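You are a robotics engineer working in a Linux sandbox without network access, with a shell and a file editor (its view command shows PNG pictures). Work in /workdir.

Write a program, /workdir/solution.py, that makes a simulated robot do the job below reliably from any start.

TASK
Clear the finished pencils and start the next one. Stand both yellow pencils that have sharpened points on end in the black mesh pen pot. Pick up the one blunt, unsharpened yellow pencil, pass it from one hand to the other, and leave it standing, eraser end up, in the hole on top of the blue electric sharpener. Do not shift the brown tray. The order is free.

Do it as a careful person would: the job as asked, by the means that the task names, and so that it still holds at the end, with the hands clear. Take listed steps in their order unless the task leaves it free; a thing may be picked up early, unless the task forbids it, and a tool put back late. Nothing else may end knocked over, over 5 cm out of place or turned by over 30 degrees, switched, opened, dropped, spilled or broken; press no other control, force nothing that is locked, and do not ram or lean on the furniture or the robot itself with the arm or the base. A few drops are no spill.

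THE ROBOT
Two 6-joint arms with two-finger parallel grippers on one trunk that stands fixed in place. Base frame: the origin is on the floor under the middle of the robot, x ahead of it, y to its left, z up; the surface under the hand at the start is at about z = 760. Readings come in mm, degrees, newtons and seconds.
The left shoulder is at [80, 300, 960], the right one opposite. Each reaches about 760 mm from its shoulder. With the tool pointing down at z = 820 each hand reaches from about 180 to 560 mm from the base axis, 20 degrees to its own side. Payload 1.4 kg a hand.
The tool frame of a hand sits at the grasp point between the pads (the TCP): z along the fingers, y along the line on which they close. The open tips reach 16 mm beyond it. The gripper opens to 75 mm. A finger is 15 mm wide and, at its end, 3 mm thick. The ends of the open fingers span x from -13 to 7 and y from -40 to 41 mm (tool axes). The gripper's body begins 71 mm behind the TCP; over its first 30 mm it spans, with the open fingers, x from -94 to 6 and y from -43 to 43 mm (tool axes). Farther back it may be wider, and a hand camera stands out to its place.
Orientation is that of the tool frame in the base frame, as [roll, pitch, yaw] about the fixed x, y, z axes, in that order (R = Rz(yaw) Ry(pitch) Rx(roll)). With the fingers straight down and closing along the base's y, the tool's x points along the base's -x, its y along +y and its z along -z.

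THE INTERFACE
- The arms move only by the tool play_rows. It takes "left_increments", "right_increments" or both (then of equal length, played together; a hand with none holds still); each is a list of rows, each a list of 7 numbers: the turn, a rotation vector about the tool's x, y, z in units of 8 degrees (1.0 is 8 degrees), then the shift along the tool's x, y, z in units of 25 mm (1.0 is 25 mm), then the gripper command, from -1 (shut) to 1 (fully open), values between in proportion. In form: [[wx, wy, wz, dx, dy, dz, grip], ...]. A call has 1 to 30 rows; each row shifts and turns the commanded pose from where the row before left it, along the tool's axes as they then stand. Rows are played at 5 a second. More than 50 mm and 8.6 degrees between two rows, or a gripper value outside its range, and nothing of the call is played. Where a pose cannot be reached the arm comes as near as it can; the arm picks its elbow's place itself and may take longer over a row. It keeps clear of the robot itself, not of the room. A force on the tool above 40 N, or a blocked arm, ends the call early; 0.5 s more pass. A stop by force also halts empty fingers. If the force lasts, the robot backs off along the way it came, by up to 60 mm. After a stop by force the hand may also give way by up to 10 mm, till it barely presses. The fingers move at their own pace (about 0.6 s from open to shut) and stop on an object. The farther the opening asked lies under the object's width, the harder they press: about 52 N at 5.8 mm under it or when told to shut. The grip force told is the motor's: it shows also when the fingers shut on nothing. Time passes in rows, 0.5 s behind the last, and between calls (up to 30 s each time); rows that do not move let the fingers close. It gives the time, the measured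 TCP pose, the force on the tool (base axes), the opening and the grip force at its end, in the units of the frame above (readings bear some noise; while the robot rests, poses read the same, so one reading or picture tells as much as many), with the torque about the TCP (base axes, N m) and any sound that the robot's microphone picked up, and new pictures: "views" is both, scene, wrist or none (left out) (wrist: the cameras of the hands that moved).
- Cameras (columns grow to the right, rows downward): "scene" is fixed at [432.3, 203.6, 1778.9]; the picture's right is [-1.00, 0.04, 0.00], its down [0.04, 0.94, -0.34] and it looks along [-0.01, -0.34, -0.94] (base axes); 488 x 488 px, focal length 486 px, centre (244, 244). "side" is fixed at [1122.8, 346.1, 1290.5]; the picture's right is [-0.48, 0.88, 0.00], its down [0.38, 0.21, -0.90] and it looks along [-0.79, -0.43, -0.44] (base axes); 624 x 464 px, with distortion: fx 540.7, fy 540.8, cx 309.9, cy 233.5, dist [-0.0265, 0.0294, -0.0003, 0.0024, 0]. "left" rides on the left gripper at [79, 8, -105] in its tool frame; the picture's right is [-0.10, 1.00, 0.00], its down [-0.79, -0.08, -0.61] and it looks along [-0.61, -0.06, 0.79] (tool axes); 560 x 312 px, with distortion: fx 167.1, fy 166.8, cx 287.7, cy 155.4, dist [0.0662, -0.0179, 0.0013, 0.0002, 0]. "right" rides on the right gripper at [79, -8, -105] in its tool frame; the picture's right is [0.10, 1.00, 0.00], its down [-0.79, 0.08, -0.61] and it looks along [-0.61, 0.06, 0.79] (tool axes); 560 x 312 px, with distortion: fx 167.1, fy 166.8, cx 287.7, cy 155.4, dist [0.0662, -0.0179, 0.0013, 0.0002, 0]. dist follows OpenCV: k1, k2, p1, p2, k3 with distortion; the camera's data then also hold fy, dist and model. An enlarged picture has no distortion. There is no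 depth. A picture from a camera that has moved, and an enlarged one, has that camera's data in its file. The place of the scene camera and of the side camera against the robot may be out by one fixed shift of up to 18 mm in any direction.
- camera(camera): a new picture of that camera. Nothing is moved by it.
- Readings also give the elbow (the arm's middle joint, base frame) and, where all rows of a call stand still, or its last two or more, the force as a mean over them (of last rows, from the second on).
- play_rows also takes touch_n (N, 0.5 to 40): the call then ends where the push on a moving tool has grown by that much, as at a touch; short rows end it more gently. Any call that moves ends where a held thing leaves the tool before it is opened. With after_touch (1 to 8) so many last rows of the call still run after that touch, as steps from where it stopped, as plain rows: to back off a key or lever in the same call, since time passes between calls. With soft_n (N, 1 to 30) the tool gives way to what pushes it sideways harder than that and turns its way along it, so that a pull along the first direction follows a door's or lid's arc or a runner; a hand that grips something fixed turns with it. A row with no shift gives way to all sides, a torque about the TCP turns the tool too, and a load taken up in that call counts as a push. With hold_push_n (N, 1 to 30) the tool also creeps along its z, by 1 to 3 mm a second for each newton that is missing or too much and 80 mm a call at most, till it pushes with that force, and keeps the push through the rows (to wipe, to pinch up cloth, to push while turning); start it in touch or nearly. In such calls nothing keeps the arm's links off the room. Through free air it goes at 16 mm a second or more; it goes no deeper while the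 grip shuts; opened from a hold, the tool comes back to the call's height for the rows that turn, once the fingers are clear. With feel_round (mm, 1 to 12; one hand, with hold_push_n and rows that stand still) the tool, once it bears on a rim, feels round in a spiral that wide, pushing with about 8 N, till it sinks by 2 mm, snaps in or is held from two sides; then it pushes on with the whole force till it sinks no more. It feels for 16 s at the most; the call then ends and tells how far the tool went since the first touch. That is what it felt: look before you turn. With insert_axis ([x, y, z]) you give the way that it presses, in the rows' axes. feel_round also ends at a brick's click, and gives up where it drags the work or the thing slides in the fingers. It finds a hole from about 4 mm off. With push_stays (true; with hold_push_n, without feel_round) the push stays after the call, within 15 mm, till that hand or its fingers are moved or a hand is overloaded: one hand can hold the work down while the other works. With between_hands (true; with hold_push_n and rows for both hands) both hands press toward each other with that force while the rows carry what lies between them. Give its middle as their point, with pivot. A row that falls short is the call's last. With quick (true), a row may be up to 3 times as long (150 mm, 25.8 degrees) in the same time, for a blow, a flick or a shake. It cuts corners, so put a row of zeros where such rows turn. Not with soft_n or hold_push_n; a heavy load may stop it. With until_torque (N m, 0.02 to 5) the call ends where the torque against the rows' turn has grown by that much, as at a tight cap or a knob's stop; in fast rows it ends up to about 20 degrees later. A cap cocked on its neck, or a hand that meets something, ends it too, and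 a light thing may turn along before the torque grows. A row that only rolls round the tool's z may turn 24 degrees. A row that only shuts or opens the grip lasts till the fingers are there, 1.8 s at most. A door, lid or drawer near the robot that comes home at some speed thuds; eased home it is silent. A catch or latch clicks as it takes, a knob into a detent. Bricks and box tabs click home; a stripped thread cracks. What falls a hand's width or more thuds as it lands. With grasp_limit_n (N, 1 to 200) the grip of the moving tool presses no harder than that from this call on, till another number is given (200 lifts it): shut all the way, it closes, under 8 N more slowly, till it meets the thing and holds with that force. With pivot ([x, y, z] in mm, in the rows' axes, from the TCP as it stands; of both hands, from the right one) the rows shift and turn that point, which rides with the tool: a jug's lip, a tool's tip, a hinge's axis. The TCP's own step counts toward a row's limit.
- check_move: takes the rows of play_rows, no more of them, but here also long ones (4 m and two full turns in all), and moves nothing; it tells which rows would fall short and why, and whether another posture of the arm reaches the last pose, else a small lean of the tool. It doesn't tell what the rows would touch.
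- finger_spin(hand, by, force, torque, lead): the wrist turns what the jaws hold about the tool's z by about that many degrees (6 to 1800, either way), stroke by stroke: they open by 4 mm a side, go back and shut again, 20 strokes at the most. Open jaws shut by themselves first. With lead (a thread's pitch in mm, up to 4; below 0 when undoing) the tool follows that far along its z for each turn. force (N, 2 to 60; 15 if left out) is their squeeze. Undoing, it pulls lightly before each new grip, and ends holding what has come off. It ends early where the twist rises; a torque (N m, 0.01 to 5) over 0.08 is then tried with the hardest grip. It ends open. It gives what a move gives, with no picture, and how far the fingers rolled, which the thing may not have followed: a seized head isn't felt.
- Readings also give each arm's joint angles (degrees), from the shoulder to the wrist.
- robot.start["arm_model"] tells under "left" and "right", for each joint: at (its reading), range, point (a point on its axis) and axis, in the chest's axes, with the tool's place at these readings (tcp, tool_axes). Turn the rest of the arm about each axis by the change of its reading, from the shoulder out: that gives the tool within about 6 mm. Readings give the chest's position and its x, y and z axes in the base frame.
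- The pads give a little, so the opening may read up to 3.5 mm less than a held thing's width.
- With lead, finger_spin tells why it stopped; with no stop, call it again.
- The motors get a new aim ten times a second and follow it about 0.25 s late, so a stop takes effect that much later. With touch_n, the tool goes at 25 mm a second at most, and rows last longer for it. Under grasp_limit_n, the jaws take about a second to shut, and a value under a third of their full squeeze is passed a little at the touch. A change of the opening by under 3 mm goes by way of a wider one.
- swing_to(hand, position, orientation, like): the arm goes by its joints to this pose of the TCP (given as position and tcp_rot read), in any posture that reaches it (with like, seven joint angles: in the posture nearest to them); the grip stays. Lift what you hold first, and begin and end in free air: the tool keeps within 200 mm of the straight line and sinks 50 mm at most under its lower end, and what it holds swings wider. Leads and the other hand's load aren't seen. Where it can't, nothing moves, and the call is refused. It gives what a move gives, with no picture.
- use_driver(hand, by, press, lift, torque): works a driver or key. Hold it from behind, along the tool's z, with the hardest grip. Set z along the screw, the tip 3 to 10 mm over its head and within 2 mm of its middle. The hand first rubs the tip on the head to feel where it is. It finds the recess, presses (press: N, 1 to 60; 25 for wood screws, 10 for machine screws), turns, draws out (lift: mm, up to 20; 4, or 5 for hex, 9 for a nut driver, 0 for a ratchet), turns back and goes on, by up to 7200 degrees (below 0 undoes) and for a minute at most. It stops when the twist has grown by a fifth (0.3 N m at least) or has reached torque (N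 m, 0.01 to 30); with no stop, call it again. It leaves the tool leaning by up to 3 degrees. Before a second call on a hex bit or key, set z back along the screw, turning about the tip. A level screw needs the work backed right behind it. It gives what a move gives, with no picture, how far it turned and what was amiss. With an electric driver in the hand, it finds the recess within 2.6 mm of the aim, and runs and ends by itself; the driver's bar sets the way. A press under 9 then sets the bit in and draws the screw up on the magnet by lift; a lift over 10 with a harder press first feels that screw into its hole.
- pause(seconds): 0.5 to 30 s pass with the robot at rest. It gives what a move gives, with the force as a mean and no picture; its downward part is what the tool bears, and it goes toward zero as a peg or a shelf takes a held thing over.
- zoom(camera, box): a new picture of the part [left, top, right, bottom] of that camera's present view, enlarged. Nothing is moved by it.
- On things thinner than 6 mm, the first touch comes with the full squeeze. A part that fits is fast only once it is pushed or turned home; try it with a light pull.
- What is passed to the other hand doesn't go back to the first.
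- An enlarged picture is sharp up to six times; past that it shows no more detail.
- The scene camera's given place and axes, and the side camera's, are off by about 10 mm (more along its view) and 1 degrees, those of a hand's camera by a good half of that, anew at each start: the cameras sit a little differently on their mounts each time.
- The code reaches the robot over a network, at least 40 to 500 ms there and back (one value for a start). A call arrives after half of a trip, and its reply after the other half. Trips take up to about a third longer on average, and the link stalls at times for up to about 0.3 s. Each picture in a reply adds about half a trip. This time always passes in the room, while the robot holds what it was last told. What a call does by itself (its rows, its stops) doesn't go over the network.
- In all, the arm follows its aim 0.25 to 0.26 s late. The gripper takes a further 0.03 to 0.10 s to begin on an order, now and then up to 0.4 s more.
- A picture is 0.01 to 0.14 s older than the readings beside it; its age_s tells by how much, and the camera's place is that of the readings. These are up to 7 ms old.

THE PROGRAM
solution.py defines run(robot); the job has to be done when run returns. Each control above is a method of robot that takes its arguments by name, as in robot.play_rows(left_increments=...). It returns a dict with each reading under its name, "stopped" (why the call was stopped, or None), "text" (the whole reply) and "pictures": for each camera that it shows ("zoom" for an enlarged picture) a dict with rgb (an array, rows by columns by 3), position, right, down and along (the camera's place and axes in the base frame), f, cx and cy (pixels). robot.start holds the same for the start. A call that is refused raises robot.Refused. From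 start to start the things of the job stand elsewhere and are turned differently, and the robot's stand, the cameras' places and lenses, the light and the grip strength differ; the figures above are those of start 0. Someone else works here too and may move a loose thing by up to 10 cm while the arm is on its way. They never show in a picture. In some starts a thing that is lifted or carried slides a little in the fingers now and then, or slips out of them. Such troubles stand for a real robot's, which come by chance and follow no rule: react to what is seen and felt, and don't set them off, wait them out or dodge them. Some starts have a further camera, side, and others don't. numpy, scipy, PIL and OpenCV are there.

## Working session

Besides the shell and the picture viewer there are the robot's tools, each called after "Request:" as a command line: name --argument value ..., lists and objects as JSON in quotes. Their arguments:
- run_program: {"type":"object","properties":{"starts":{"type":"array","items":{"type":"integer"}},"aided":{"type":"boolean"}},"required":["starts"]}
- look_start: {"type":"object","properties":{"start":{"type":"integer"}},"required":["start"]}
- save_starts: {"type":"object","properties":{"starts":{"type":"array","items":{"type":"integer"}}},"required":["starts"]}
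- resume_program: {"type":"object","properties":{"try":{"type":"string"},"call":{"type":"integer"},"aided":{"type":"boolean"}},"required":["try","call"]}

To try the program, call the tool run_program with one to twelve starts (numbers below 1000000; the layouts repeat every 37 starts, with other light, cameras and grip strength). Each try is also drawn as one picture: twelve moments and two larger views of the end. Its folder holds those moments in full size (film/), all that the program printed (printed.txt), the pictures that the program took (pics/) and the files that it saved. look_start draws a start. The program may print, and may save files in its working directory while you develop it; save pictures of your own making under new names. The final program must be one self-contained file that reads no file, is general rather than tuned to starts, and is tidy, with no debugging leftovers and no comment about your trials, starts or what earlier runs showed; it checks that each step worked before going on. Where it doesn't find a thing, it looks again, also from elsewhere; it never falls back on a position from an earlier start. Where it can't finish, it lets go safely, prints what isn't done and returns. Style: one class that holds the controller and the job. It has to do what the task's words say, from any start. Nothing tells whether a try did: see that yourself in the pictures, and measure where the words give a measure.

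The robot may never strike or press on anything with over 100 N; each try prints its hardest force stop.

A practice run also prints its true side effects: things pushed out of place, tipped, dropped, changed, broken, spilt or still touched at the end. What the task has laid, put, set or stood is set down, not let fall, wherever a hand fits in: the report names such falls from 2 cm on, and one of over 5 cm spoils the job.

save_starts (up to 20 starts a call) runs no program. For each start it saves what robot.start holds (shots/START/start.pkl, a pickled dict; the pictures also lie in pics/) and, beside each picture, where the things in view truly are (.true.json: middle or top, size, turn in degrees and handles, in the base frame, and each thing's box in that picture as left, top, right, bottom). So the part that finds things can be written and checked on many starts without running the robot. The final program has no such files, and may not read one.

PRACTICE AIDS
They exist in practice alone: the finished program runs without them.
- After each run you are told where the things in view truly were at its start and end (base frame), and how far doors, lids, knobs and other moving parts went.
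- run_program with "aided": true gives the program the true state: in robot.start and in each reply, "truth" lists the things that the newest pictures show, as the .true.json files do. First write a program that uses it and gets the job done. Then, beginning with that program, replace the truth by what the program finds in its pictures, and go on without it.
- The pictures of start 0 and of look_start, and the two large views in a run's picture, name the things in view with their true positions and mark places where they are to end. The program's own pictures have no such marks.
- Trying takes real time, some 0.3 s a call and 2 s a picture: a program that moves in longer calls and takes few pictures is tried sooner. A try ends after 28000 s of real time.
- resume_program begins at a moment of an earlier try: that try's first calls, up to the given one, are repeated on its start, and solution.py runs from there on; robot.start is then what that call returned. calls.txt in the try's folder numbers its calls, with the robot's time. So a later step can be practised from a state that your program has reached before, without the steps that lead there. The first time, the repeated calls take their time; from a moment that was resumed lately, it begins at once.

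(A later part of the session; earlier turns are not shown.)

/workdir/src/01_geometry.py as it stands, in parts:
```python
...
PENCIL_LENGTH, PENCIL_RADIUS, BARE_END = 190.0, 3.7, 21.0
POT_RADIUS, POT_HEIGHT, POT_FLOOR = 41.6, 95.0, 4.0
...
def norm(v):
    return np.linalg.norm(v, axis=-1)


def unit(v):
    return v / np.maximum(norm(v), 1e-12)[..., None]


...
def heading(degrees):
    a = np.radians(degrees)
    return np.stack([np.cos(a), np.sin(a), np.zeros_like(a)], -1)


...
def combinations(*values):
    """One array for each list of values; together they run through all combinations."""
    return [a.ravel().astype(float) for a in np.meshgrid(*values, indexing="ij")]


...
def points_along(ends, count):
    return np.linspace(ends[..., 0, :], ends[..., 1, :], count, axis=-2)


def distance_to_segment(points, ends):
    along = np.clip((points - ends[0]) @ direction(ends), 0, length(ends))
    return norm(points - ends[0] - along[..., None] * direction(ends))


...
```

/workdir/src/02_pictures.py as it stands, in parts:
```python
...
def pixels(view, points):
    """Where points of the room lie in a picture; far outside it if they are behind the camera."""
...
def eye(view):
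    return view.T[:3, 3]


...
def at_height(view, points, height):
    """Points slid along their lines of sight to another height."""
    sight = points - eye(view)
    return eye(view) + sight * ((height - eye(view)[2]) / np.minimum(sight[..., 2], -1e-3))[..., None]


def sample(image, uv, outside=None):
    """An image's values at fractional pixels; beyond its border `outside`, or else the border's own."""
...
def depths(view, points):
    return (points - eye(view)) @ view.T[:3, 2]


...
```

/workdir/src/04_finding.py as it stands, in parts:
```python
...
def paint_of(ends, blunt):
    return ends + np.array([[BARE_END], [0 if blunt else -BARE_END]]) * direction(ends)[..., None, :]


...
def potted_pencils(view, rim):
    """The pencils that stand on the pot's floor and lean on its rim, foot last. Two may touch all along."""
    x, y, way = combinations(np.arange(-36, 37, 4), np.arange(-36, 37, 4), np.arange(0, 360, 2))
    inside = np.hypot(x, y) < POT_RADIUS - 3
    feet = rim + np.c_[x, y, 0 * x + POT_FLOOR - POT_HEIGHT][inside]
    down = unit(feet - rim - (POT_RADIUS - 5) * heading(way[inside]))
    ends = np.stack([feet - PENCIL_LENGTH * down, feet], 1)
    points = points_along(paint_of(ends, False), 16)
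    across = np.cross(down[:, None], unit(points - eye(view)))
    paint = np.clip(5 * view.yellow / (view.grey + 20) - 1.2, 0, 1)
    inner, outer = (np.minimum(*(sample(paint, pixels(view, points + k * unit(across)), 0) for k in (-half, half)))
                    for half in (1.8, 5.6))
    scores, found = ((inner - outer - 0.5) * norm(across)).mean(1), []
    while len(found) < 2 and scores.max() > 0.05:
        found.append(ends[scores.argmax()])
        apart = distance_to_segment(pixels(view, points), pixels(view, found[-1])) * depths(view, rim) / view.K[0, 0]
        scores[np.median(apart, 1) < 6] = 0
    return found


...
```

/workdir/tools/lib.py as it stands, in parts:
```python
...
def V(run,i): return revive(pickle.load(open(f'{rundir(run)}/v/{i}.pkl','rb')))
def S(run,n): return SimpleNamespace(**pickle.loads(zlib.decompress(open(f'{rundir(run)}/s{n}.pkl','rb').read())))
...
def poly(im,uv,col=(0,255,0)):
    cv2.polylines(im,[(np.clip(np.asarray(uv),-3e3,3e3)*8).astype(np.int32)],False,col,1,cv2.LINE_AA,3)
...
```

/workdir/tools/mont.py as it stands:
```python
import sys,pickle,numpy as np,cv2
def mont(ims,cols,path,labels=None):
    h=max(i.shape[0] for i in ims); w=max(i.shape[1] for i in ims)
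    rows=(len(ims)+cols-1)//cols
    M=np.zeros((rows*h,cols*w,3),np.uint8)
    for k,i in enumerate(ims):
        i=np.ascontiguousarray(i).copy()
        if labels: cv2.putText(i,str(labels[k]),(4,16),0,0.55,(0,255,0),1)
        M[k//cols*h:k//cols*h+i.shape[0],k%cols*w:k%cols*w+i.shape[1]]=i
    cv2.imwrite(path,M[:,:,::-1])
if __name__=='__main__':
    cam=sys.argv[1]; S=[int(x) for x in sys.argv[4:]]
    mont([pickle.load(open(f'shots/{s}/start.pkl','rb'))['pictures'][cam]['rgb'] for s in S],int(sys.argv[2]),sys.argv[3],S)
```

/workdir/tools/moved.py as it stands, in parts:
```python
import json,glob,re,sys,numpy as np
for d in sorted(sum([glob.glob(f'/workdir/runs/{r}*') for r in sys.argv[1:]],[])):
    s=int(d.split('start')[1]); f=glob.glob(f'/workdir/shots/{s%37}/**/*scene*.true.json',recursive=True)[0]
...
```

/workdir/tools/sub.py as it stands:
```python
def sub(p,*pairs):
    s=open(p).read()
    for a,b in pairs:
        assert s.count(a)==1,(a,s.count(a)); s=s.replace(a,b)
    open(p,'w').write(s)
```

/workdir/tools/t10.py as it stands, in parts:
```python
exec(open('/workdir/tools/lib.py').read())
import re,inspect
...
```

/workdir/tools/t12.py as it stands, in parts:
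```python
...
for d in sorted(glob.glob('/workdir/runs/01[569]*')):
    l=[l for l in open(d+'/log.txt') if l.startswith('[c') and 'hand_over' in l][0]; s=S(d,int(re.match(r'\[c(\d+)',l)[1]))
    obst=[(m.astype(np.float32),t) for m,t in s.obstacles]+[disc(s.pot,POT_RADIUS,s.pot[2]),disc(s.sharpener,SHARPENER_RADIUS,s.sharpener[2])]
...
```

View /workdir/view/a.png

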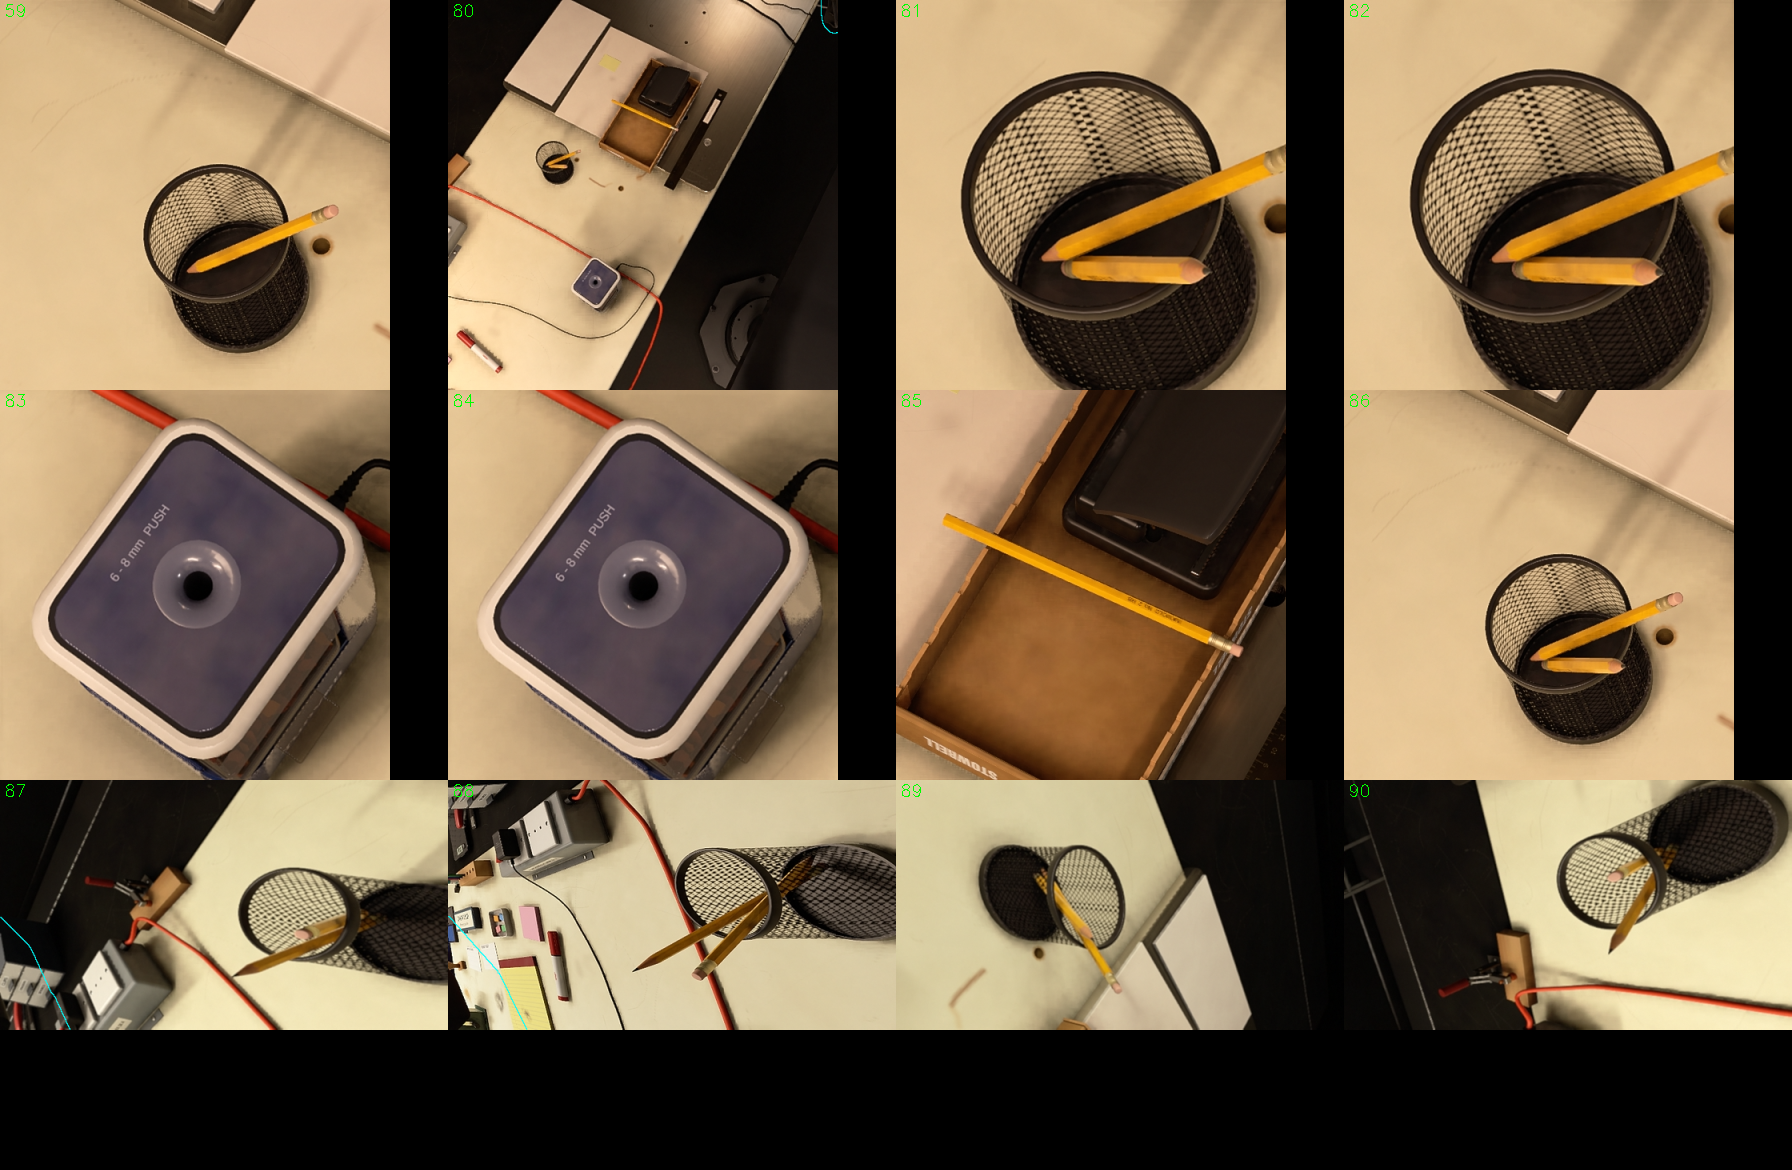

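```bash
cd /workdir && cat > tools/t18.py <<'EOF'
exec(open('/workdir/tools/lib.py').read())
run='020_start146'
s=S(run,211); rim=s.pot[:3]
print(rim)
def scores_of(view,rim):
    x, y, way = combinations(np.arange(-36, 37, 4), np.arange(-36, 37, 4), np.arange(0, 360, 2))
    inside = np.hypot(x, y) < POT_RADIUS - 3
    feet = rim + np.c_[x, y, 0 * x + POT_FLOOR - POT_HEIGHT][inside]
    down = unit(feet - rim - (POT_RADIUS - 5) * heading(way[inside]))
    ends = np.stack([feet - PENCIL_LENGTH * down, feet], 1)
    points = points_along(paint_of(ends, False), 16)
    across = np.cross(down[:, None], unit(points - eye(view)))
    paint = np.clip(5 * view.yellow / (view.grey + 20) - 1.2, 0, 1)
    inner, outer = (np.minimum(*(sample(paint, pixels(view, points + k * unit(across)), 0) for k in (-half, half)))
                    for half in (1.8, 5.6))
    scores, found = ((inner - outer - 0.5) * norm(across)).mean(1), []
    im=view.rgb.copy()
    for _ in range(3):
        k=scores.argmax(); print(f'{scores[k]:.3f}',(ends[k]-rim).ravel(),f'{inner[k].mean():.2f} {outer[k].mean():.2f} {norm(across[k]).mean():.2f}')
        poly(im,pixels(view,ends[k]))
        apart = distance_to_segment(pixels(view, points), pixels(view, ends[k])) * depths(view, rim) / view.K[0, 0]
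        scores[np.median(apart, 1) < 6] = -1
    return im,np.uint8(255*paint)[...,None].repeat(3,2)
ims=[]
for i in (86,87,88,89,90):
    print(i); ims+=scores_of(V(run,i),rim)
mont(ims,4,'/workdir/view/a.png',list(range(10)))
EOF
python3 tools/t18.py; cat tools/t10.py | head -30; grep -l potted tools/*.py
```

```text
[775.3 -32.8 857.2]
86
0.194 [-74.5 -34.9  57.5  36.    8.  -91. ] 0.87 0.00 0.54
0.001 [-63.2  32.8  83.9  -4.  -12.  -91. ] 0.56 0.00 0.02
-0.001 [-57.4  41.7  85.3   0.    0.  -91. ] 0.00 0.00 0.00
87
0.024 [-63.5  39.3  73.9  28.   16.  -91. ] 0.55 0.00 0.55
-0.026 [-72.  -40.1  56.2  32.   20.  -91. ] 0.03 0.00 0.05
-0.031 [-68.2 -45.8  57.   36.   12.  -91. ] 0.00 0.00 0.06
88
0.113 [-66.2   8.8  80.   12.   36.  -91. ] 0.66 0.01 0.70
0.027 [-72.1 -28.6  66.6  12.   36.  -91. ] 0.53 0.00 0.56
-0.058 [ -7.5 -81.9  56.7  12.   36.  -91. ] 0.03 0.01 0.12
89
0.077 [-71.5 -27.9  68.1  32.  -20.  -91. ] 0.66 0.00 0.50
-0.003 [-58.7  56.5  58.8  36.  -12.  -91. ] 0.00 0.00 0.01
-0.004 [-67.9  45.1  58.7  20.  -32.  -91. ] 0.00 0.00 0.01
90
-0.035 [-76.2 -31.4  56.   36.   12.  -91. ] 0.05 0.00 0.08
-0.042 [-80.8 -10.8  58.7  32.   20.  -91. ] 0.16 0.00 0.13
-0.043 [-77.7 -26.9  56.9  32.   20.  -91. ] 0.01 0.00 0.09
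exec(open('/workdir/tools/lib.py').read())
import re,inspect
src=open('/workdir/src/04_finding.py').read(); f=src[src.index('def potted_pencils'):src.index('def seated_pencil')]
exec(f.replace("        found.append(","        SC.append(scores.max()); found.append(").replace("    return found","    SC.append(scores.max()); return found"))
ims=[];lab=[]
for a in sys.argv[1:]:
    run,ids=a.split(':'); d=rundir(run)
    snaps=sorted(int(x[len(d)+2:-4]) for x in glob.glob(d+'/s*.pkl'))
    pot=S(d,snaps[1]).pot
    for i in ids.split(','):
        v=V(d,i); SC=[]; r=potted_pencils(v,pot[:3])
        print(run,i,v.camera,len(r),np.round(SC,2).tolist(),*[(e-pot[:3]).ravel().round().astype(int).tolist() for e in r])
        im=v.rgb.copy()
        for e in r: poly(im,pixels(v,e),(0,0,255))
        k=400/max(im.shape); ims.append(cv2.resize(im,None,fx=k,fy=k,interpolation=cv2.INTER_AREA)); lab.append(f'{run[-3:]}:{i}')
mont(ims,4,'/workdir/view/a.png',lab)
tools/g.py
tools/t10.py
tools/t12.py
tools/t17.py
```

View /workdir/view/a.png

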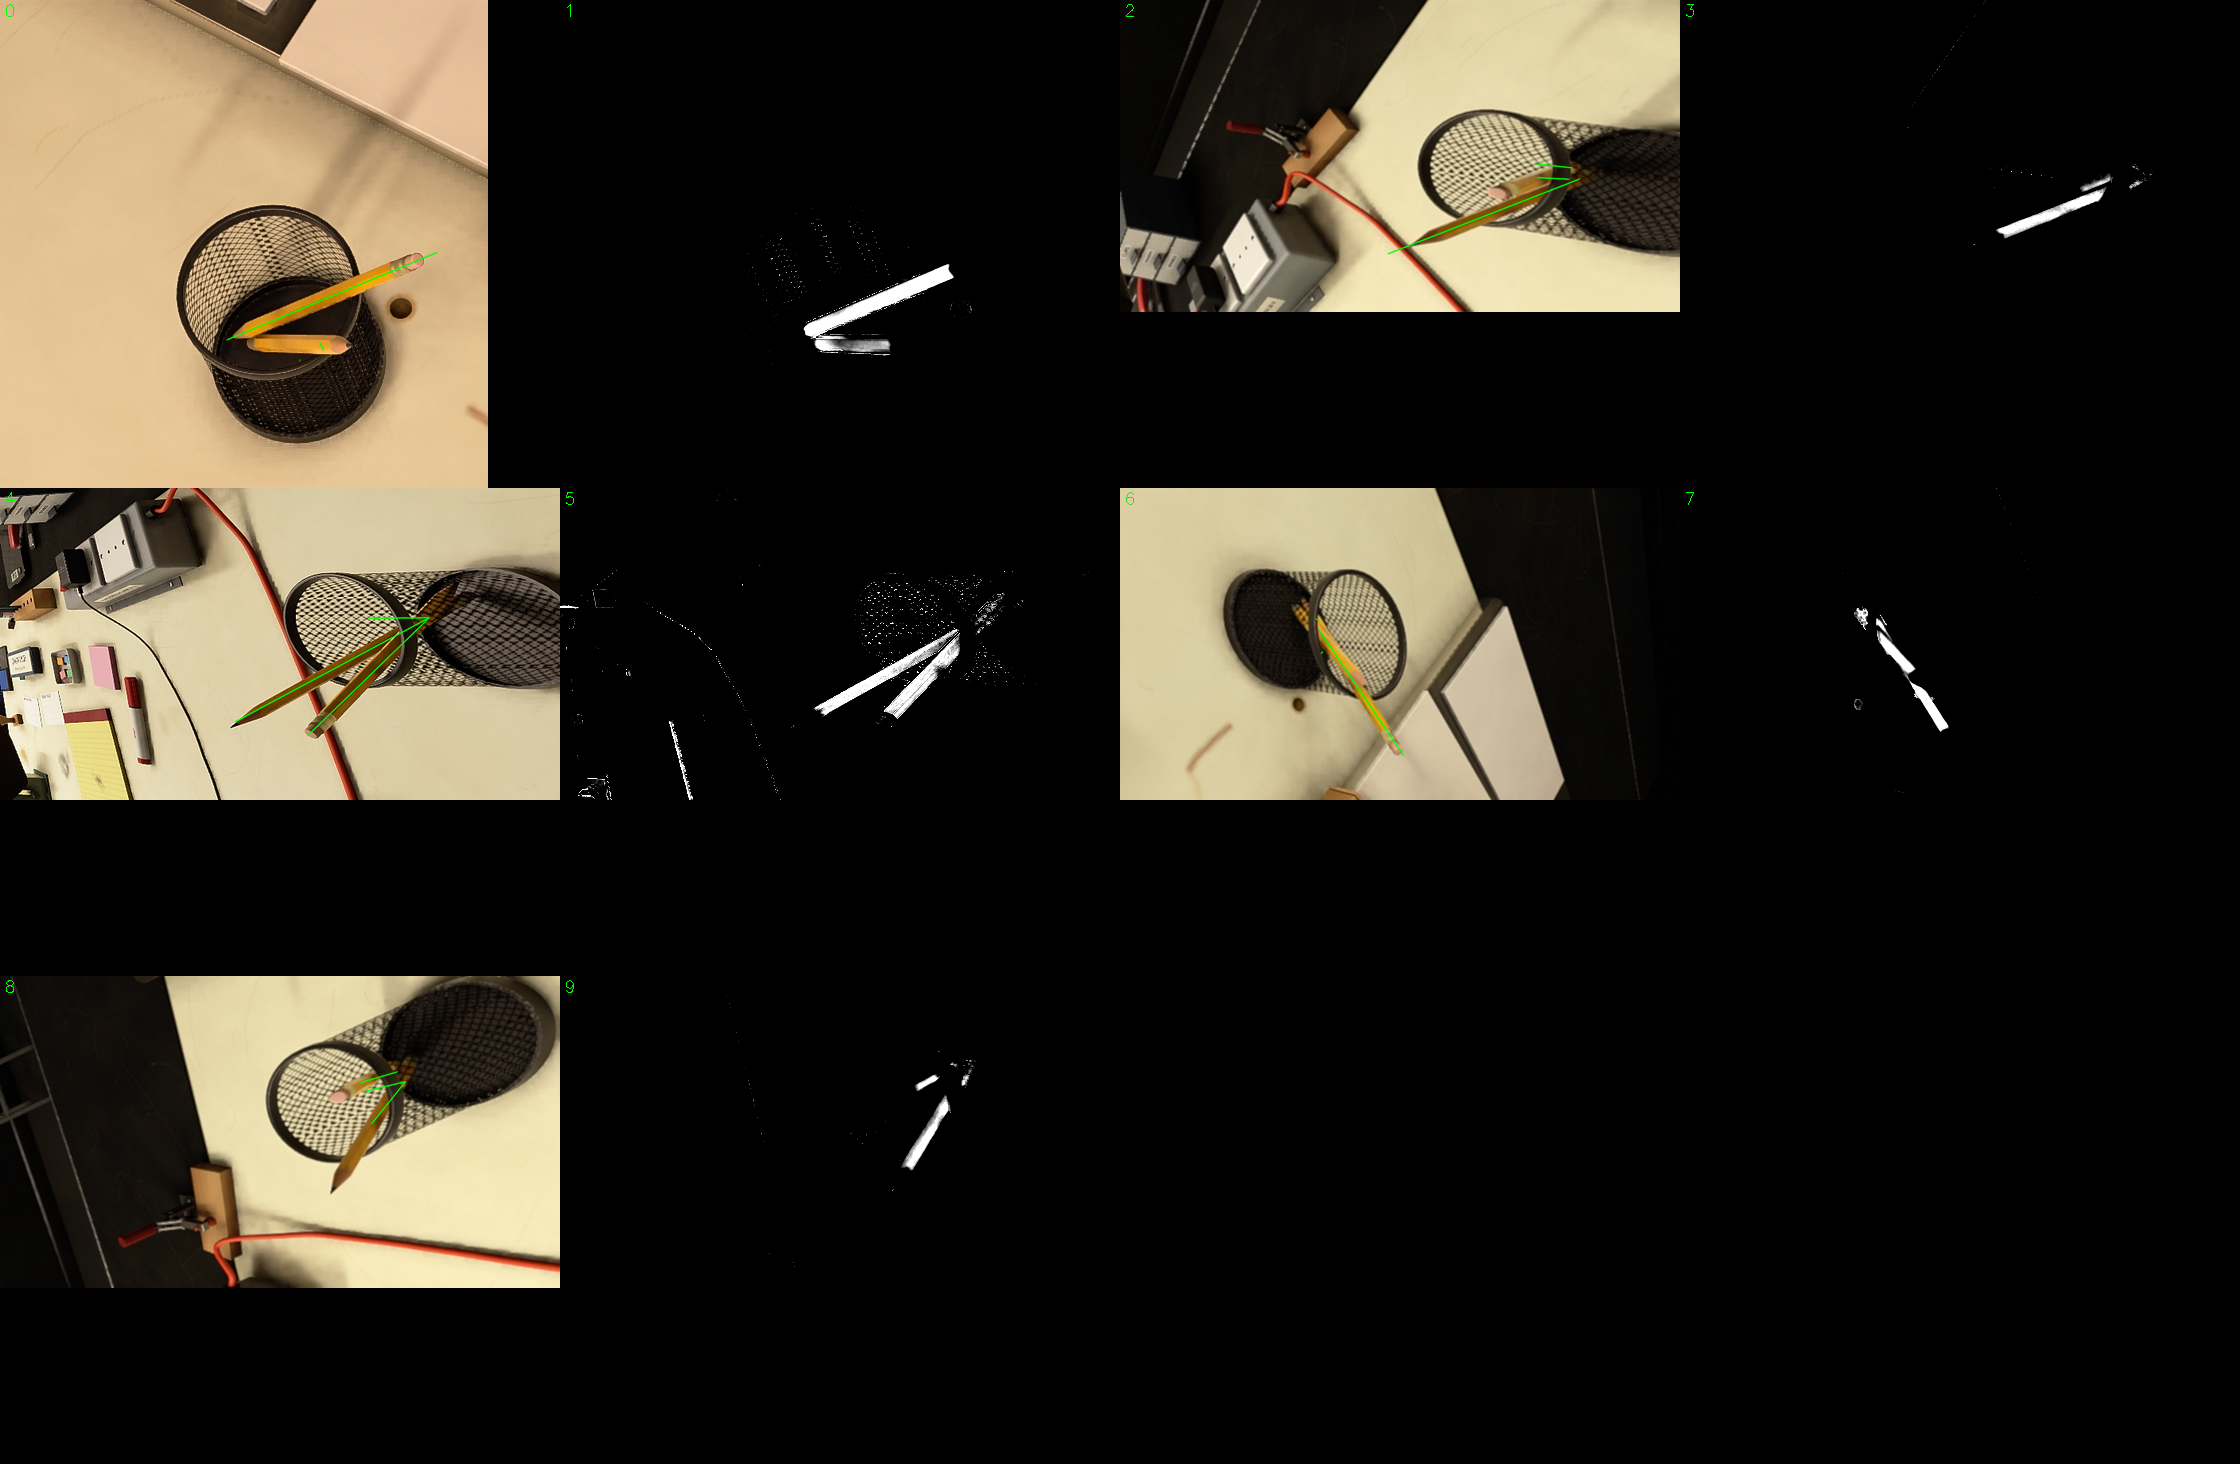

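```bash
cd /workdir && cat > /tmp/e.py <<'EOF'
exec(open('/workdir/tools/sub.py').read())
sub('/workdir/src/04_finding.py',
("""    scores, found = ((inner - outer - 0.5) * norm(across)).mean(1), []
""","""    behind_mesh = (points[..., 2] < rim[2]) & (norm(at_height(view, points, rim[2]) - rim) > POT_RADIUS - 3)
    scores, found = ((inner - outer - 0.5) * norm(across) * ~behind_mesh).mean(1), []
"""))
EOF
python3 /tmp/e.py
cat > tools/t19.py <<'EOF'
exec(open('/workdir/tools/lib.py').read())
import re
src=open('/workdir/src/04_finding.py').read(); f=src[src.index('def potted_pencils'):src.index('def seated_pencil')]
exec(f.replace("        found.append(","        SC.append(scores.max()); found.append(").replace("    return found","    SC.append(scores.max()); return found").replace('len(found) < 2','len(found) < 3'))
for d in sorted(sum([glob.glob(f'/workdir/runs/{r}*') for r in sys.argv[1:]],[])):
    if not os.path.exists(d+'/log.txt'): continue
    L=open(d+'/log.txt').read().split('\n'); out=[]; last=None
    for i,l in enumerate(L):
        if m:=re.match(r'   potted (\d+)(.*)',l):
            n=m[2].count('[')
            p=next((x for x in L[i:] if x.startswith('   pot [')),None)
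            if p is None: continue
            rim=np.array(p[8:p.index(']')].split(),float)[:3]
            k=int(m[1]); v=V(d,k); ids=[k]
            if v.camera=='scene' and n==last: continue
            last=n
            while v.camera!='scene': ids.insert(0,ids[0]-1); v=V(d,ids[0])
            for k in ids:
                v=V(d,k); SC=[]; r=potted_pencils(v,rim)
                out.append(f"{k}{v.camera[0]}:{n}>{len(r)}"+('!' if len(r)!=n else '')+'('+' '.join(f'{x:.2f}' for x in SC)+')')
    print(d[-12:],*out,flush=True)
EOF
export OMP_NUM_THREADS=1; (python3 tools/t19.py 020 015 > /tmp/a.txt &  python3 tools/t19.py 016 019 > /tmp/b.txt; wait); cat /tmp/a.txt /tmp/b.txt
```

```text
015_start113 40s:0>0(-0.00) 58s:1>1(0.33 0.00) 81s:2>2(0.33 0.31 0.00)
015_start114 40s:0>0(-0.00) 68s:1>1(0.31 0.00) 81s:2>2(0.27 0.06 0.00)
015_start115 40s:0>0(-0.00) 57s:1>1(0.22 0.00) 81s:2>2(0.22 0.21 0.00)
015_start116 40s:0>0(-0.00) 57s:1>1(0.25 0.00) 70s:2>2(0.25 0.20 0.00)
015_start117 40s:0>0(-0.00) 57s:1>1(0.26 0.00) 71s:2>2(0.27 0.14 0.00)
015_start118 40s:0>0(-0.00) 57s:1>0!(0.03) 58r:1>1(0.10 0.00) 68s:1>0!(0.03) 69r:1>1(0.12 0.00) 76s:1>0!(0.03) 77r:1>1(0.12 0.00) 94s:2>1!(0.26 0.00) 95r:2>2(0.16 0.08 0.00) 96l:2>2(0.28 0.11 0.01) 102s:2>1!(0.26 0.00) 103r:2>2(0.18 0.07 0.00) 104l:2>2(0.28 0.10 0.00) 125s:2>1!(0.26 0.00) 126r:2>2(0.18 0.07 0.00) 127l:2>2(0.28 0.11 0.00)
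015_start144 40s:0>0(-0.00) 70s:1>1(0.14 0.00) 95s:2>1!(0.17 0.01) 96r:2>0!(-0.01) 97l:2>3!(0.26 0.17 0.08 0.00) 114s:2>1!(0.17 0.02) 115r:2>0!(-0.01) 116l:2>3!(0.26 0.15 0.09 0.08)
015_start148 40s:0>0(-0.00) 57s:1>1(0.34 0.01) 80s:2>2(0.34 0.34 0.03)
020_start131 40s:0>0(-0.00) 59s:1>1(0.33 0.00) 88s:2>2(0.33 0.31 0.02)
020_start145 40s:0>0(-0.00) 59s:1>1(0.34 0.00) 75s:2>2(0.34 0.20 0.00)
020_start146 40s:0>0(-0.00) 59s:1>1(0.17 0.00) 86s:1>1(0.19 0.00) 87l:1>1(0.07 0.00) 88r:1>2!(0.19 0.08 0.01) 89l:1>1(0.08 0.02) 90l:1>0!(0.00) 113s:1>1(0.19 0.00) 114l:1>1(0.07 0.00) 115r:1>2!(0.20 0.08 0.02) 116l:1>1(0.08 0.02) 117l:1>0!(-0.01) 169s:1>1(0.19 0.00) 170l:1>1(0.08 0.00) 171r:1>2!(0.19 0.06 0.00) 172l:1>1(0.07 0.03) 173l:1>0!(0.01) 212s:1>1(0.19 0.00) 213l:1>1(0.07 0.00) 214r:1>1(0.15 0.04) 215l:1>1(0.06 0.03) 216l:1>0!(0.00) 262s:1>1(0.19 0.00) 263l:1>1(0.07 0.00) 264r:1>2!(0.22 0.07 0.02) 265l:1>1(0.07 0.04) 266l:1>0!(0.00)
020_start147 40s:0>0(-0.00) 59s:1>1(0.12 0.00) 86s:2>1!(0.10 0.00) 87l:2>2(0.16 0.09 0.00) 106s:2>1!(0.09 0.00) 107l:2>2(0.16 0.08 0.00)
020_start149 40s:0>0(-0.00) 60s:1>1(0.23 0.00) 87s:2>2(0.24 0.13 0.00)
020_start150 40s:0>0(-0.00) 60s:1>1(0.34 0.00) 87s:2>2(0.34 0.29 0.00)
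016_start119 40s:0>0(-0.00) 72s:1>1(0.34 0.00) 96s:2>2(0.34 0.32 0.02)
016_start120 40s:0>0(-0.00) 68s:1>1(0.31 0.00) 91s:2>2(0.27 0.25 0.00)
016_start121 40s:0>0(-0.00) 57s:1>1(0.34 0.00) 70s:2>2(0.35 0.34 0.03)
016_start122 40s:0>0(-0.00) 68s:1>1(0.34 0.00) 91s:2>2(0.35 0.33 0.03)
016_start123 40s:0>0(-0.00) 57s:1>1(0.25 0.00) 70s:2>2(0.29 0.22 0.01)
016_start124 40s:0>0(-0.00) 58s:1>1(0.33 0.00) 71s:2>2(0.34 0.33 0.02)
016_start125 40s:0>0(-0.00) 57s:1>1(0.33 0.00) 72s:2>1!(0.28 0.00) 73l:2>2(0.31 0.10 0.00) 92s:2>1!(0.28 0.00) 93l:2>2(0.31 0.10 0.00)
016_start126 40s:0>0(-0.00) 57s:1>1(0.21 0.00) 80s:2>2(0.21 0.20 0.00)
016_start127 40s:0>0(-0.00) 57s:1>1(0.23 0.00) 70s:2>2(0.24 0.22 0.00)
016_start128 40s:0>0(-0.00) 57s:1>1(0.31 0.00) 80s:2>2(0.27 0.25 0.00)
016_start129 40s:0>0(-0.00) 57s:1>1(0.33 0.00) 72s:2>2(0.33 0.17 0.00)
016_start130 40s:0>0(-0.00) 68s:1>1(0.32 0.00) 91s:2>2(0.34 0.32 0.01)
019_start132 40s:0>0(-0.00) 70s:1>1(0.25 0.00) 83s:2>2(0.25 0.12 0.00)
019_start133 40s:0>0(-0.00) 51s:1>1(0.24 0.00) 64s:2>1!(0.23 0.00) 65r:2>0!(0.04) 66r:2>0!(-0.00) 67l:2>3!(0.24 0.18 0.05 0.04) 84s:2>1!(0.23 0.00) 85r:2>0!(0.05) 86r:2>0!(-0.00) 87l:2>3!(0.24 0.20 0.07 0.03)
019_start134 40s:0>0(-0.00) 59s:1>1(0.20 0.00) 74s:2>2(0.29 0.19 0.00)
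019_start135 40s:0>0(-0.00) 59s:1>1(0.33 0.00) 77s:2>2(0.28 0.11 0.00)
019_start136 40s:0>0(-0.00) 57s:1>1(0.33 0.00) 80s:2>2(0.31 0.31 0.03)
019_start137 40s:0>0(-0.00) 57s:1>1(0.30 0.00) 81s:2>2(0.28 0.27 0.00)
019_start138 40s:0>0(-0.00) 57s:1>1(0.35 0.00) 102s:2>2(0.34 0.33 0.01)
019_start139 40s:0>0(-0.00) 57s:1>1(0.30 0.00) 74s:2>2(0.31 0.30 0.03)
019_start140 40s:0>0(-0.00) 72s:1>1(0.23 0.00) 91s:2>2(0.23 0.21 0.00)
019_start141 40s:0>0(-0.00) 70s:1>1(0.29 0.00) 95s:2>2(0.29 0.11 0.00)
019_start142 40s:0>0(-0.00) 57s:1>1(0.32 0.00) 74s:2>1!(0.28 0.00) 75l:2>2(0.29 0.22 0.00) 95s:2>1!(0.27 0.05) 96r:2>2(0.24 0.14 0.00) 106s:2>1!(0.28 0.00) 107r:2>2(0.14 0.12 0.00) 120s:2>1!(0.28 0.00) 121r:2>2(0.23 0.12 0.00) 131s:2>1!(0.27 0.00) 132l:2>2(0.24 0.22 0.00)
019_start143 40s:0>0(-0.00) 57s:1>1(0.31 0.00) 70s:2>2(0.30 0.06 0.00)
```

```bash
cd /workdir && export OMP_NUM_THREADS=1; sed -i "s/.replace(\"    return found\",\"    SC.append(scores.max()); return found\"))/.replace(\"    return found\",\"    SC.append(scores.max()); return found\").replace('len(found) < 2','len(found) < 4'))/" tools/t10.py; python3 tools/t10.py 015_start144:95,96,97,116 019_start133:64,65,67,87 020_start146:88,171,214,215
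```

```text
015_start144 95 scene 1 [0.18, 0.02] [-75, -34, 59, 32, 12, -91]
015_start144 96 right 0 [-0.01]
015_start144 97 left 3 [0.26, 0.16, 0.09, 0.04] [-75, -29, 65, 32, -8, -91] [-76, -1, 74, 16, -24, -91] [-60, 24, 83, 16, 32, -91]
015_start144 116 left 3 [0.26, 0.15, 0.1, 0.04] [-71, -40, 58, 36, 8, -91] [-75, -3, 74, 16, -24, -91] [-60, 24, 83, 16, 32, -91]
019_start133 64 scene 1 [0.23, 0.0] [-61, -55, 57, 20, 32, -91]
019_start133 65 right 1 [0.06, 0.04] [-64, -47, 64, 8, 36, -91]
019_start133 67 left 2 [0.24, 0.19, 0.03] [-54, -62, 64, 20, 20, -91] [-52, -7, 94, -20, 24, -91]
019_start133 87 left 2 [0.24, 0.18, 0.04] [-54, -62, 64, 20, 20, -91] [-48, -9, 94, -24, 24, -91]
020_start146 88 right 2 [0.18, 0.08, 0.01] [-70, 43, 59, 32, -12, -91] [-79, -17, 63, 24, 24, -91]
020_start146 171 right 2 [0.18, 0.07, 0.0] [-72, 27, 75, 20, 12, -91] [-79, -17, 63, 24, 24, -91]
020_start146 214 right 1 [0.15, 0.04] [-69, 45, 58, 32, -16, -91]
020_start146 215 left 1 [0.07, 0.02] [-74, -24, 67, 32, -20, -91]
```

View /workdir/view/a.png

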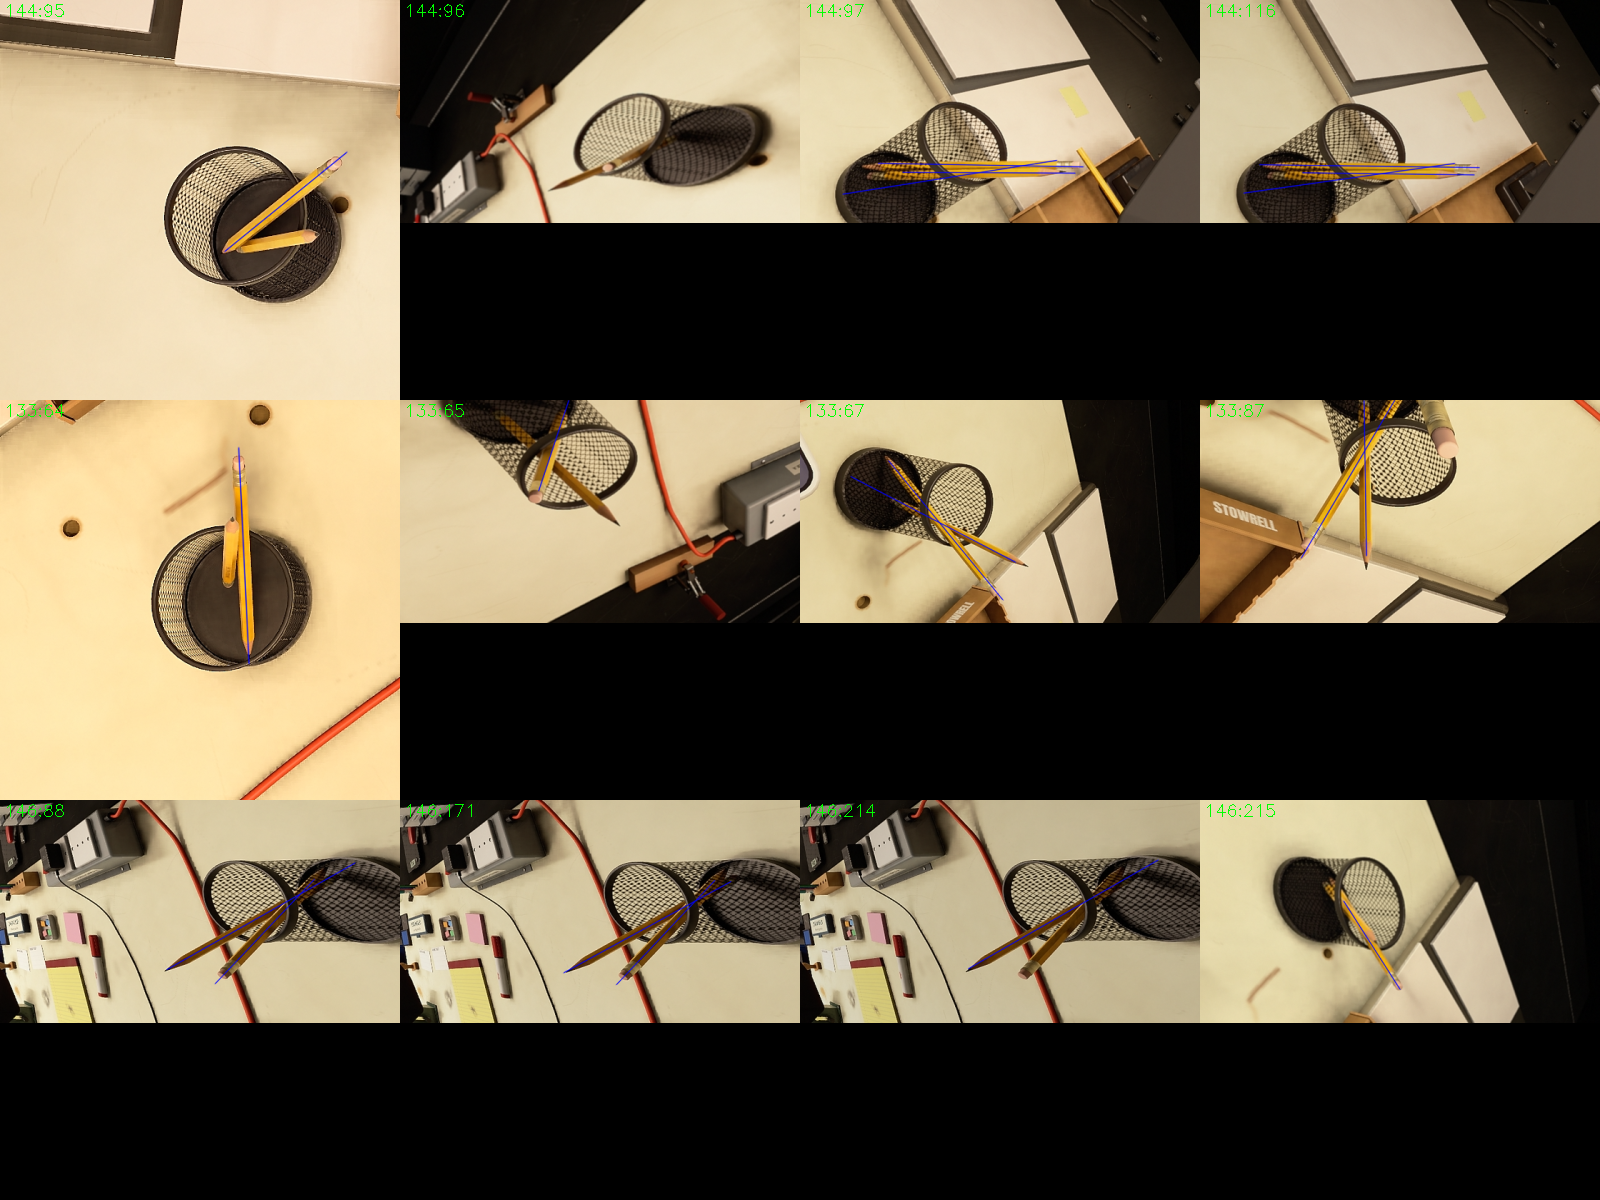

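```bash
cd /workdir && cat > tools/t20.py <<'EOF'
exec(open('/workdir/tools/lib.py').read())
ims=[];lab=[]
for a in sys.argv[1:]:
    run,ids=a.split(':')
    for i in ids.split(','):
        v=V(run,i); ratio=v.yellow/(v.grey+20); bright=v.grey>np.median(v.grey); base=np.median(ratio[bright])
        print(run,i,f'{base:.2f}')
        col=cv2.applyColorMap(np.uint8(np.clip((ratio-base)/0.5,0,1)*255),cv2.COLORMAP_TURBO)[...,::-1]
        for im in (v.rgb,col):
            k=330/max(im.shape); ims.append(cv2.resize(im,None,fx=k,fy=k,interpolation=cv2.INTER_AREA)); lab.append(f'{run[-3:]}:{i}')
mont(ims,6,'/workdir/view/a.png',lab)
EOF
python3 tools/t20.py 015_start144:95,96,97 019_start133:64,65,66 020_start146:86,87,88,89,90 015_start118:94 016_start125:72 019_start142:74 020_start147:86
```

```text
015_start144 95 -0.13
015_start144 96 -0.11
015_start144 97 -0.11
019_start133 64 -0.02
019_start133 65 -0.08
019_start133 66 -0.10
020_start146 86 -0.06
020_start146 87 -0.05
020_start146 88 -0.09
020_start146 89 -0.05
020_start146 90 -0.05
015_start118 94 -0.13
016_start125 72 -0.12
019_start142 74 -0.10
020_start147 86 -0.06
```

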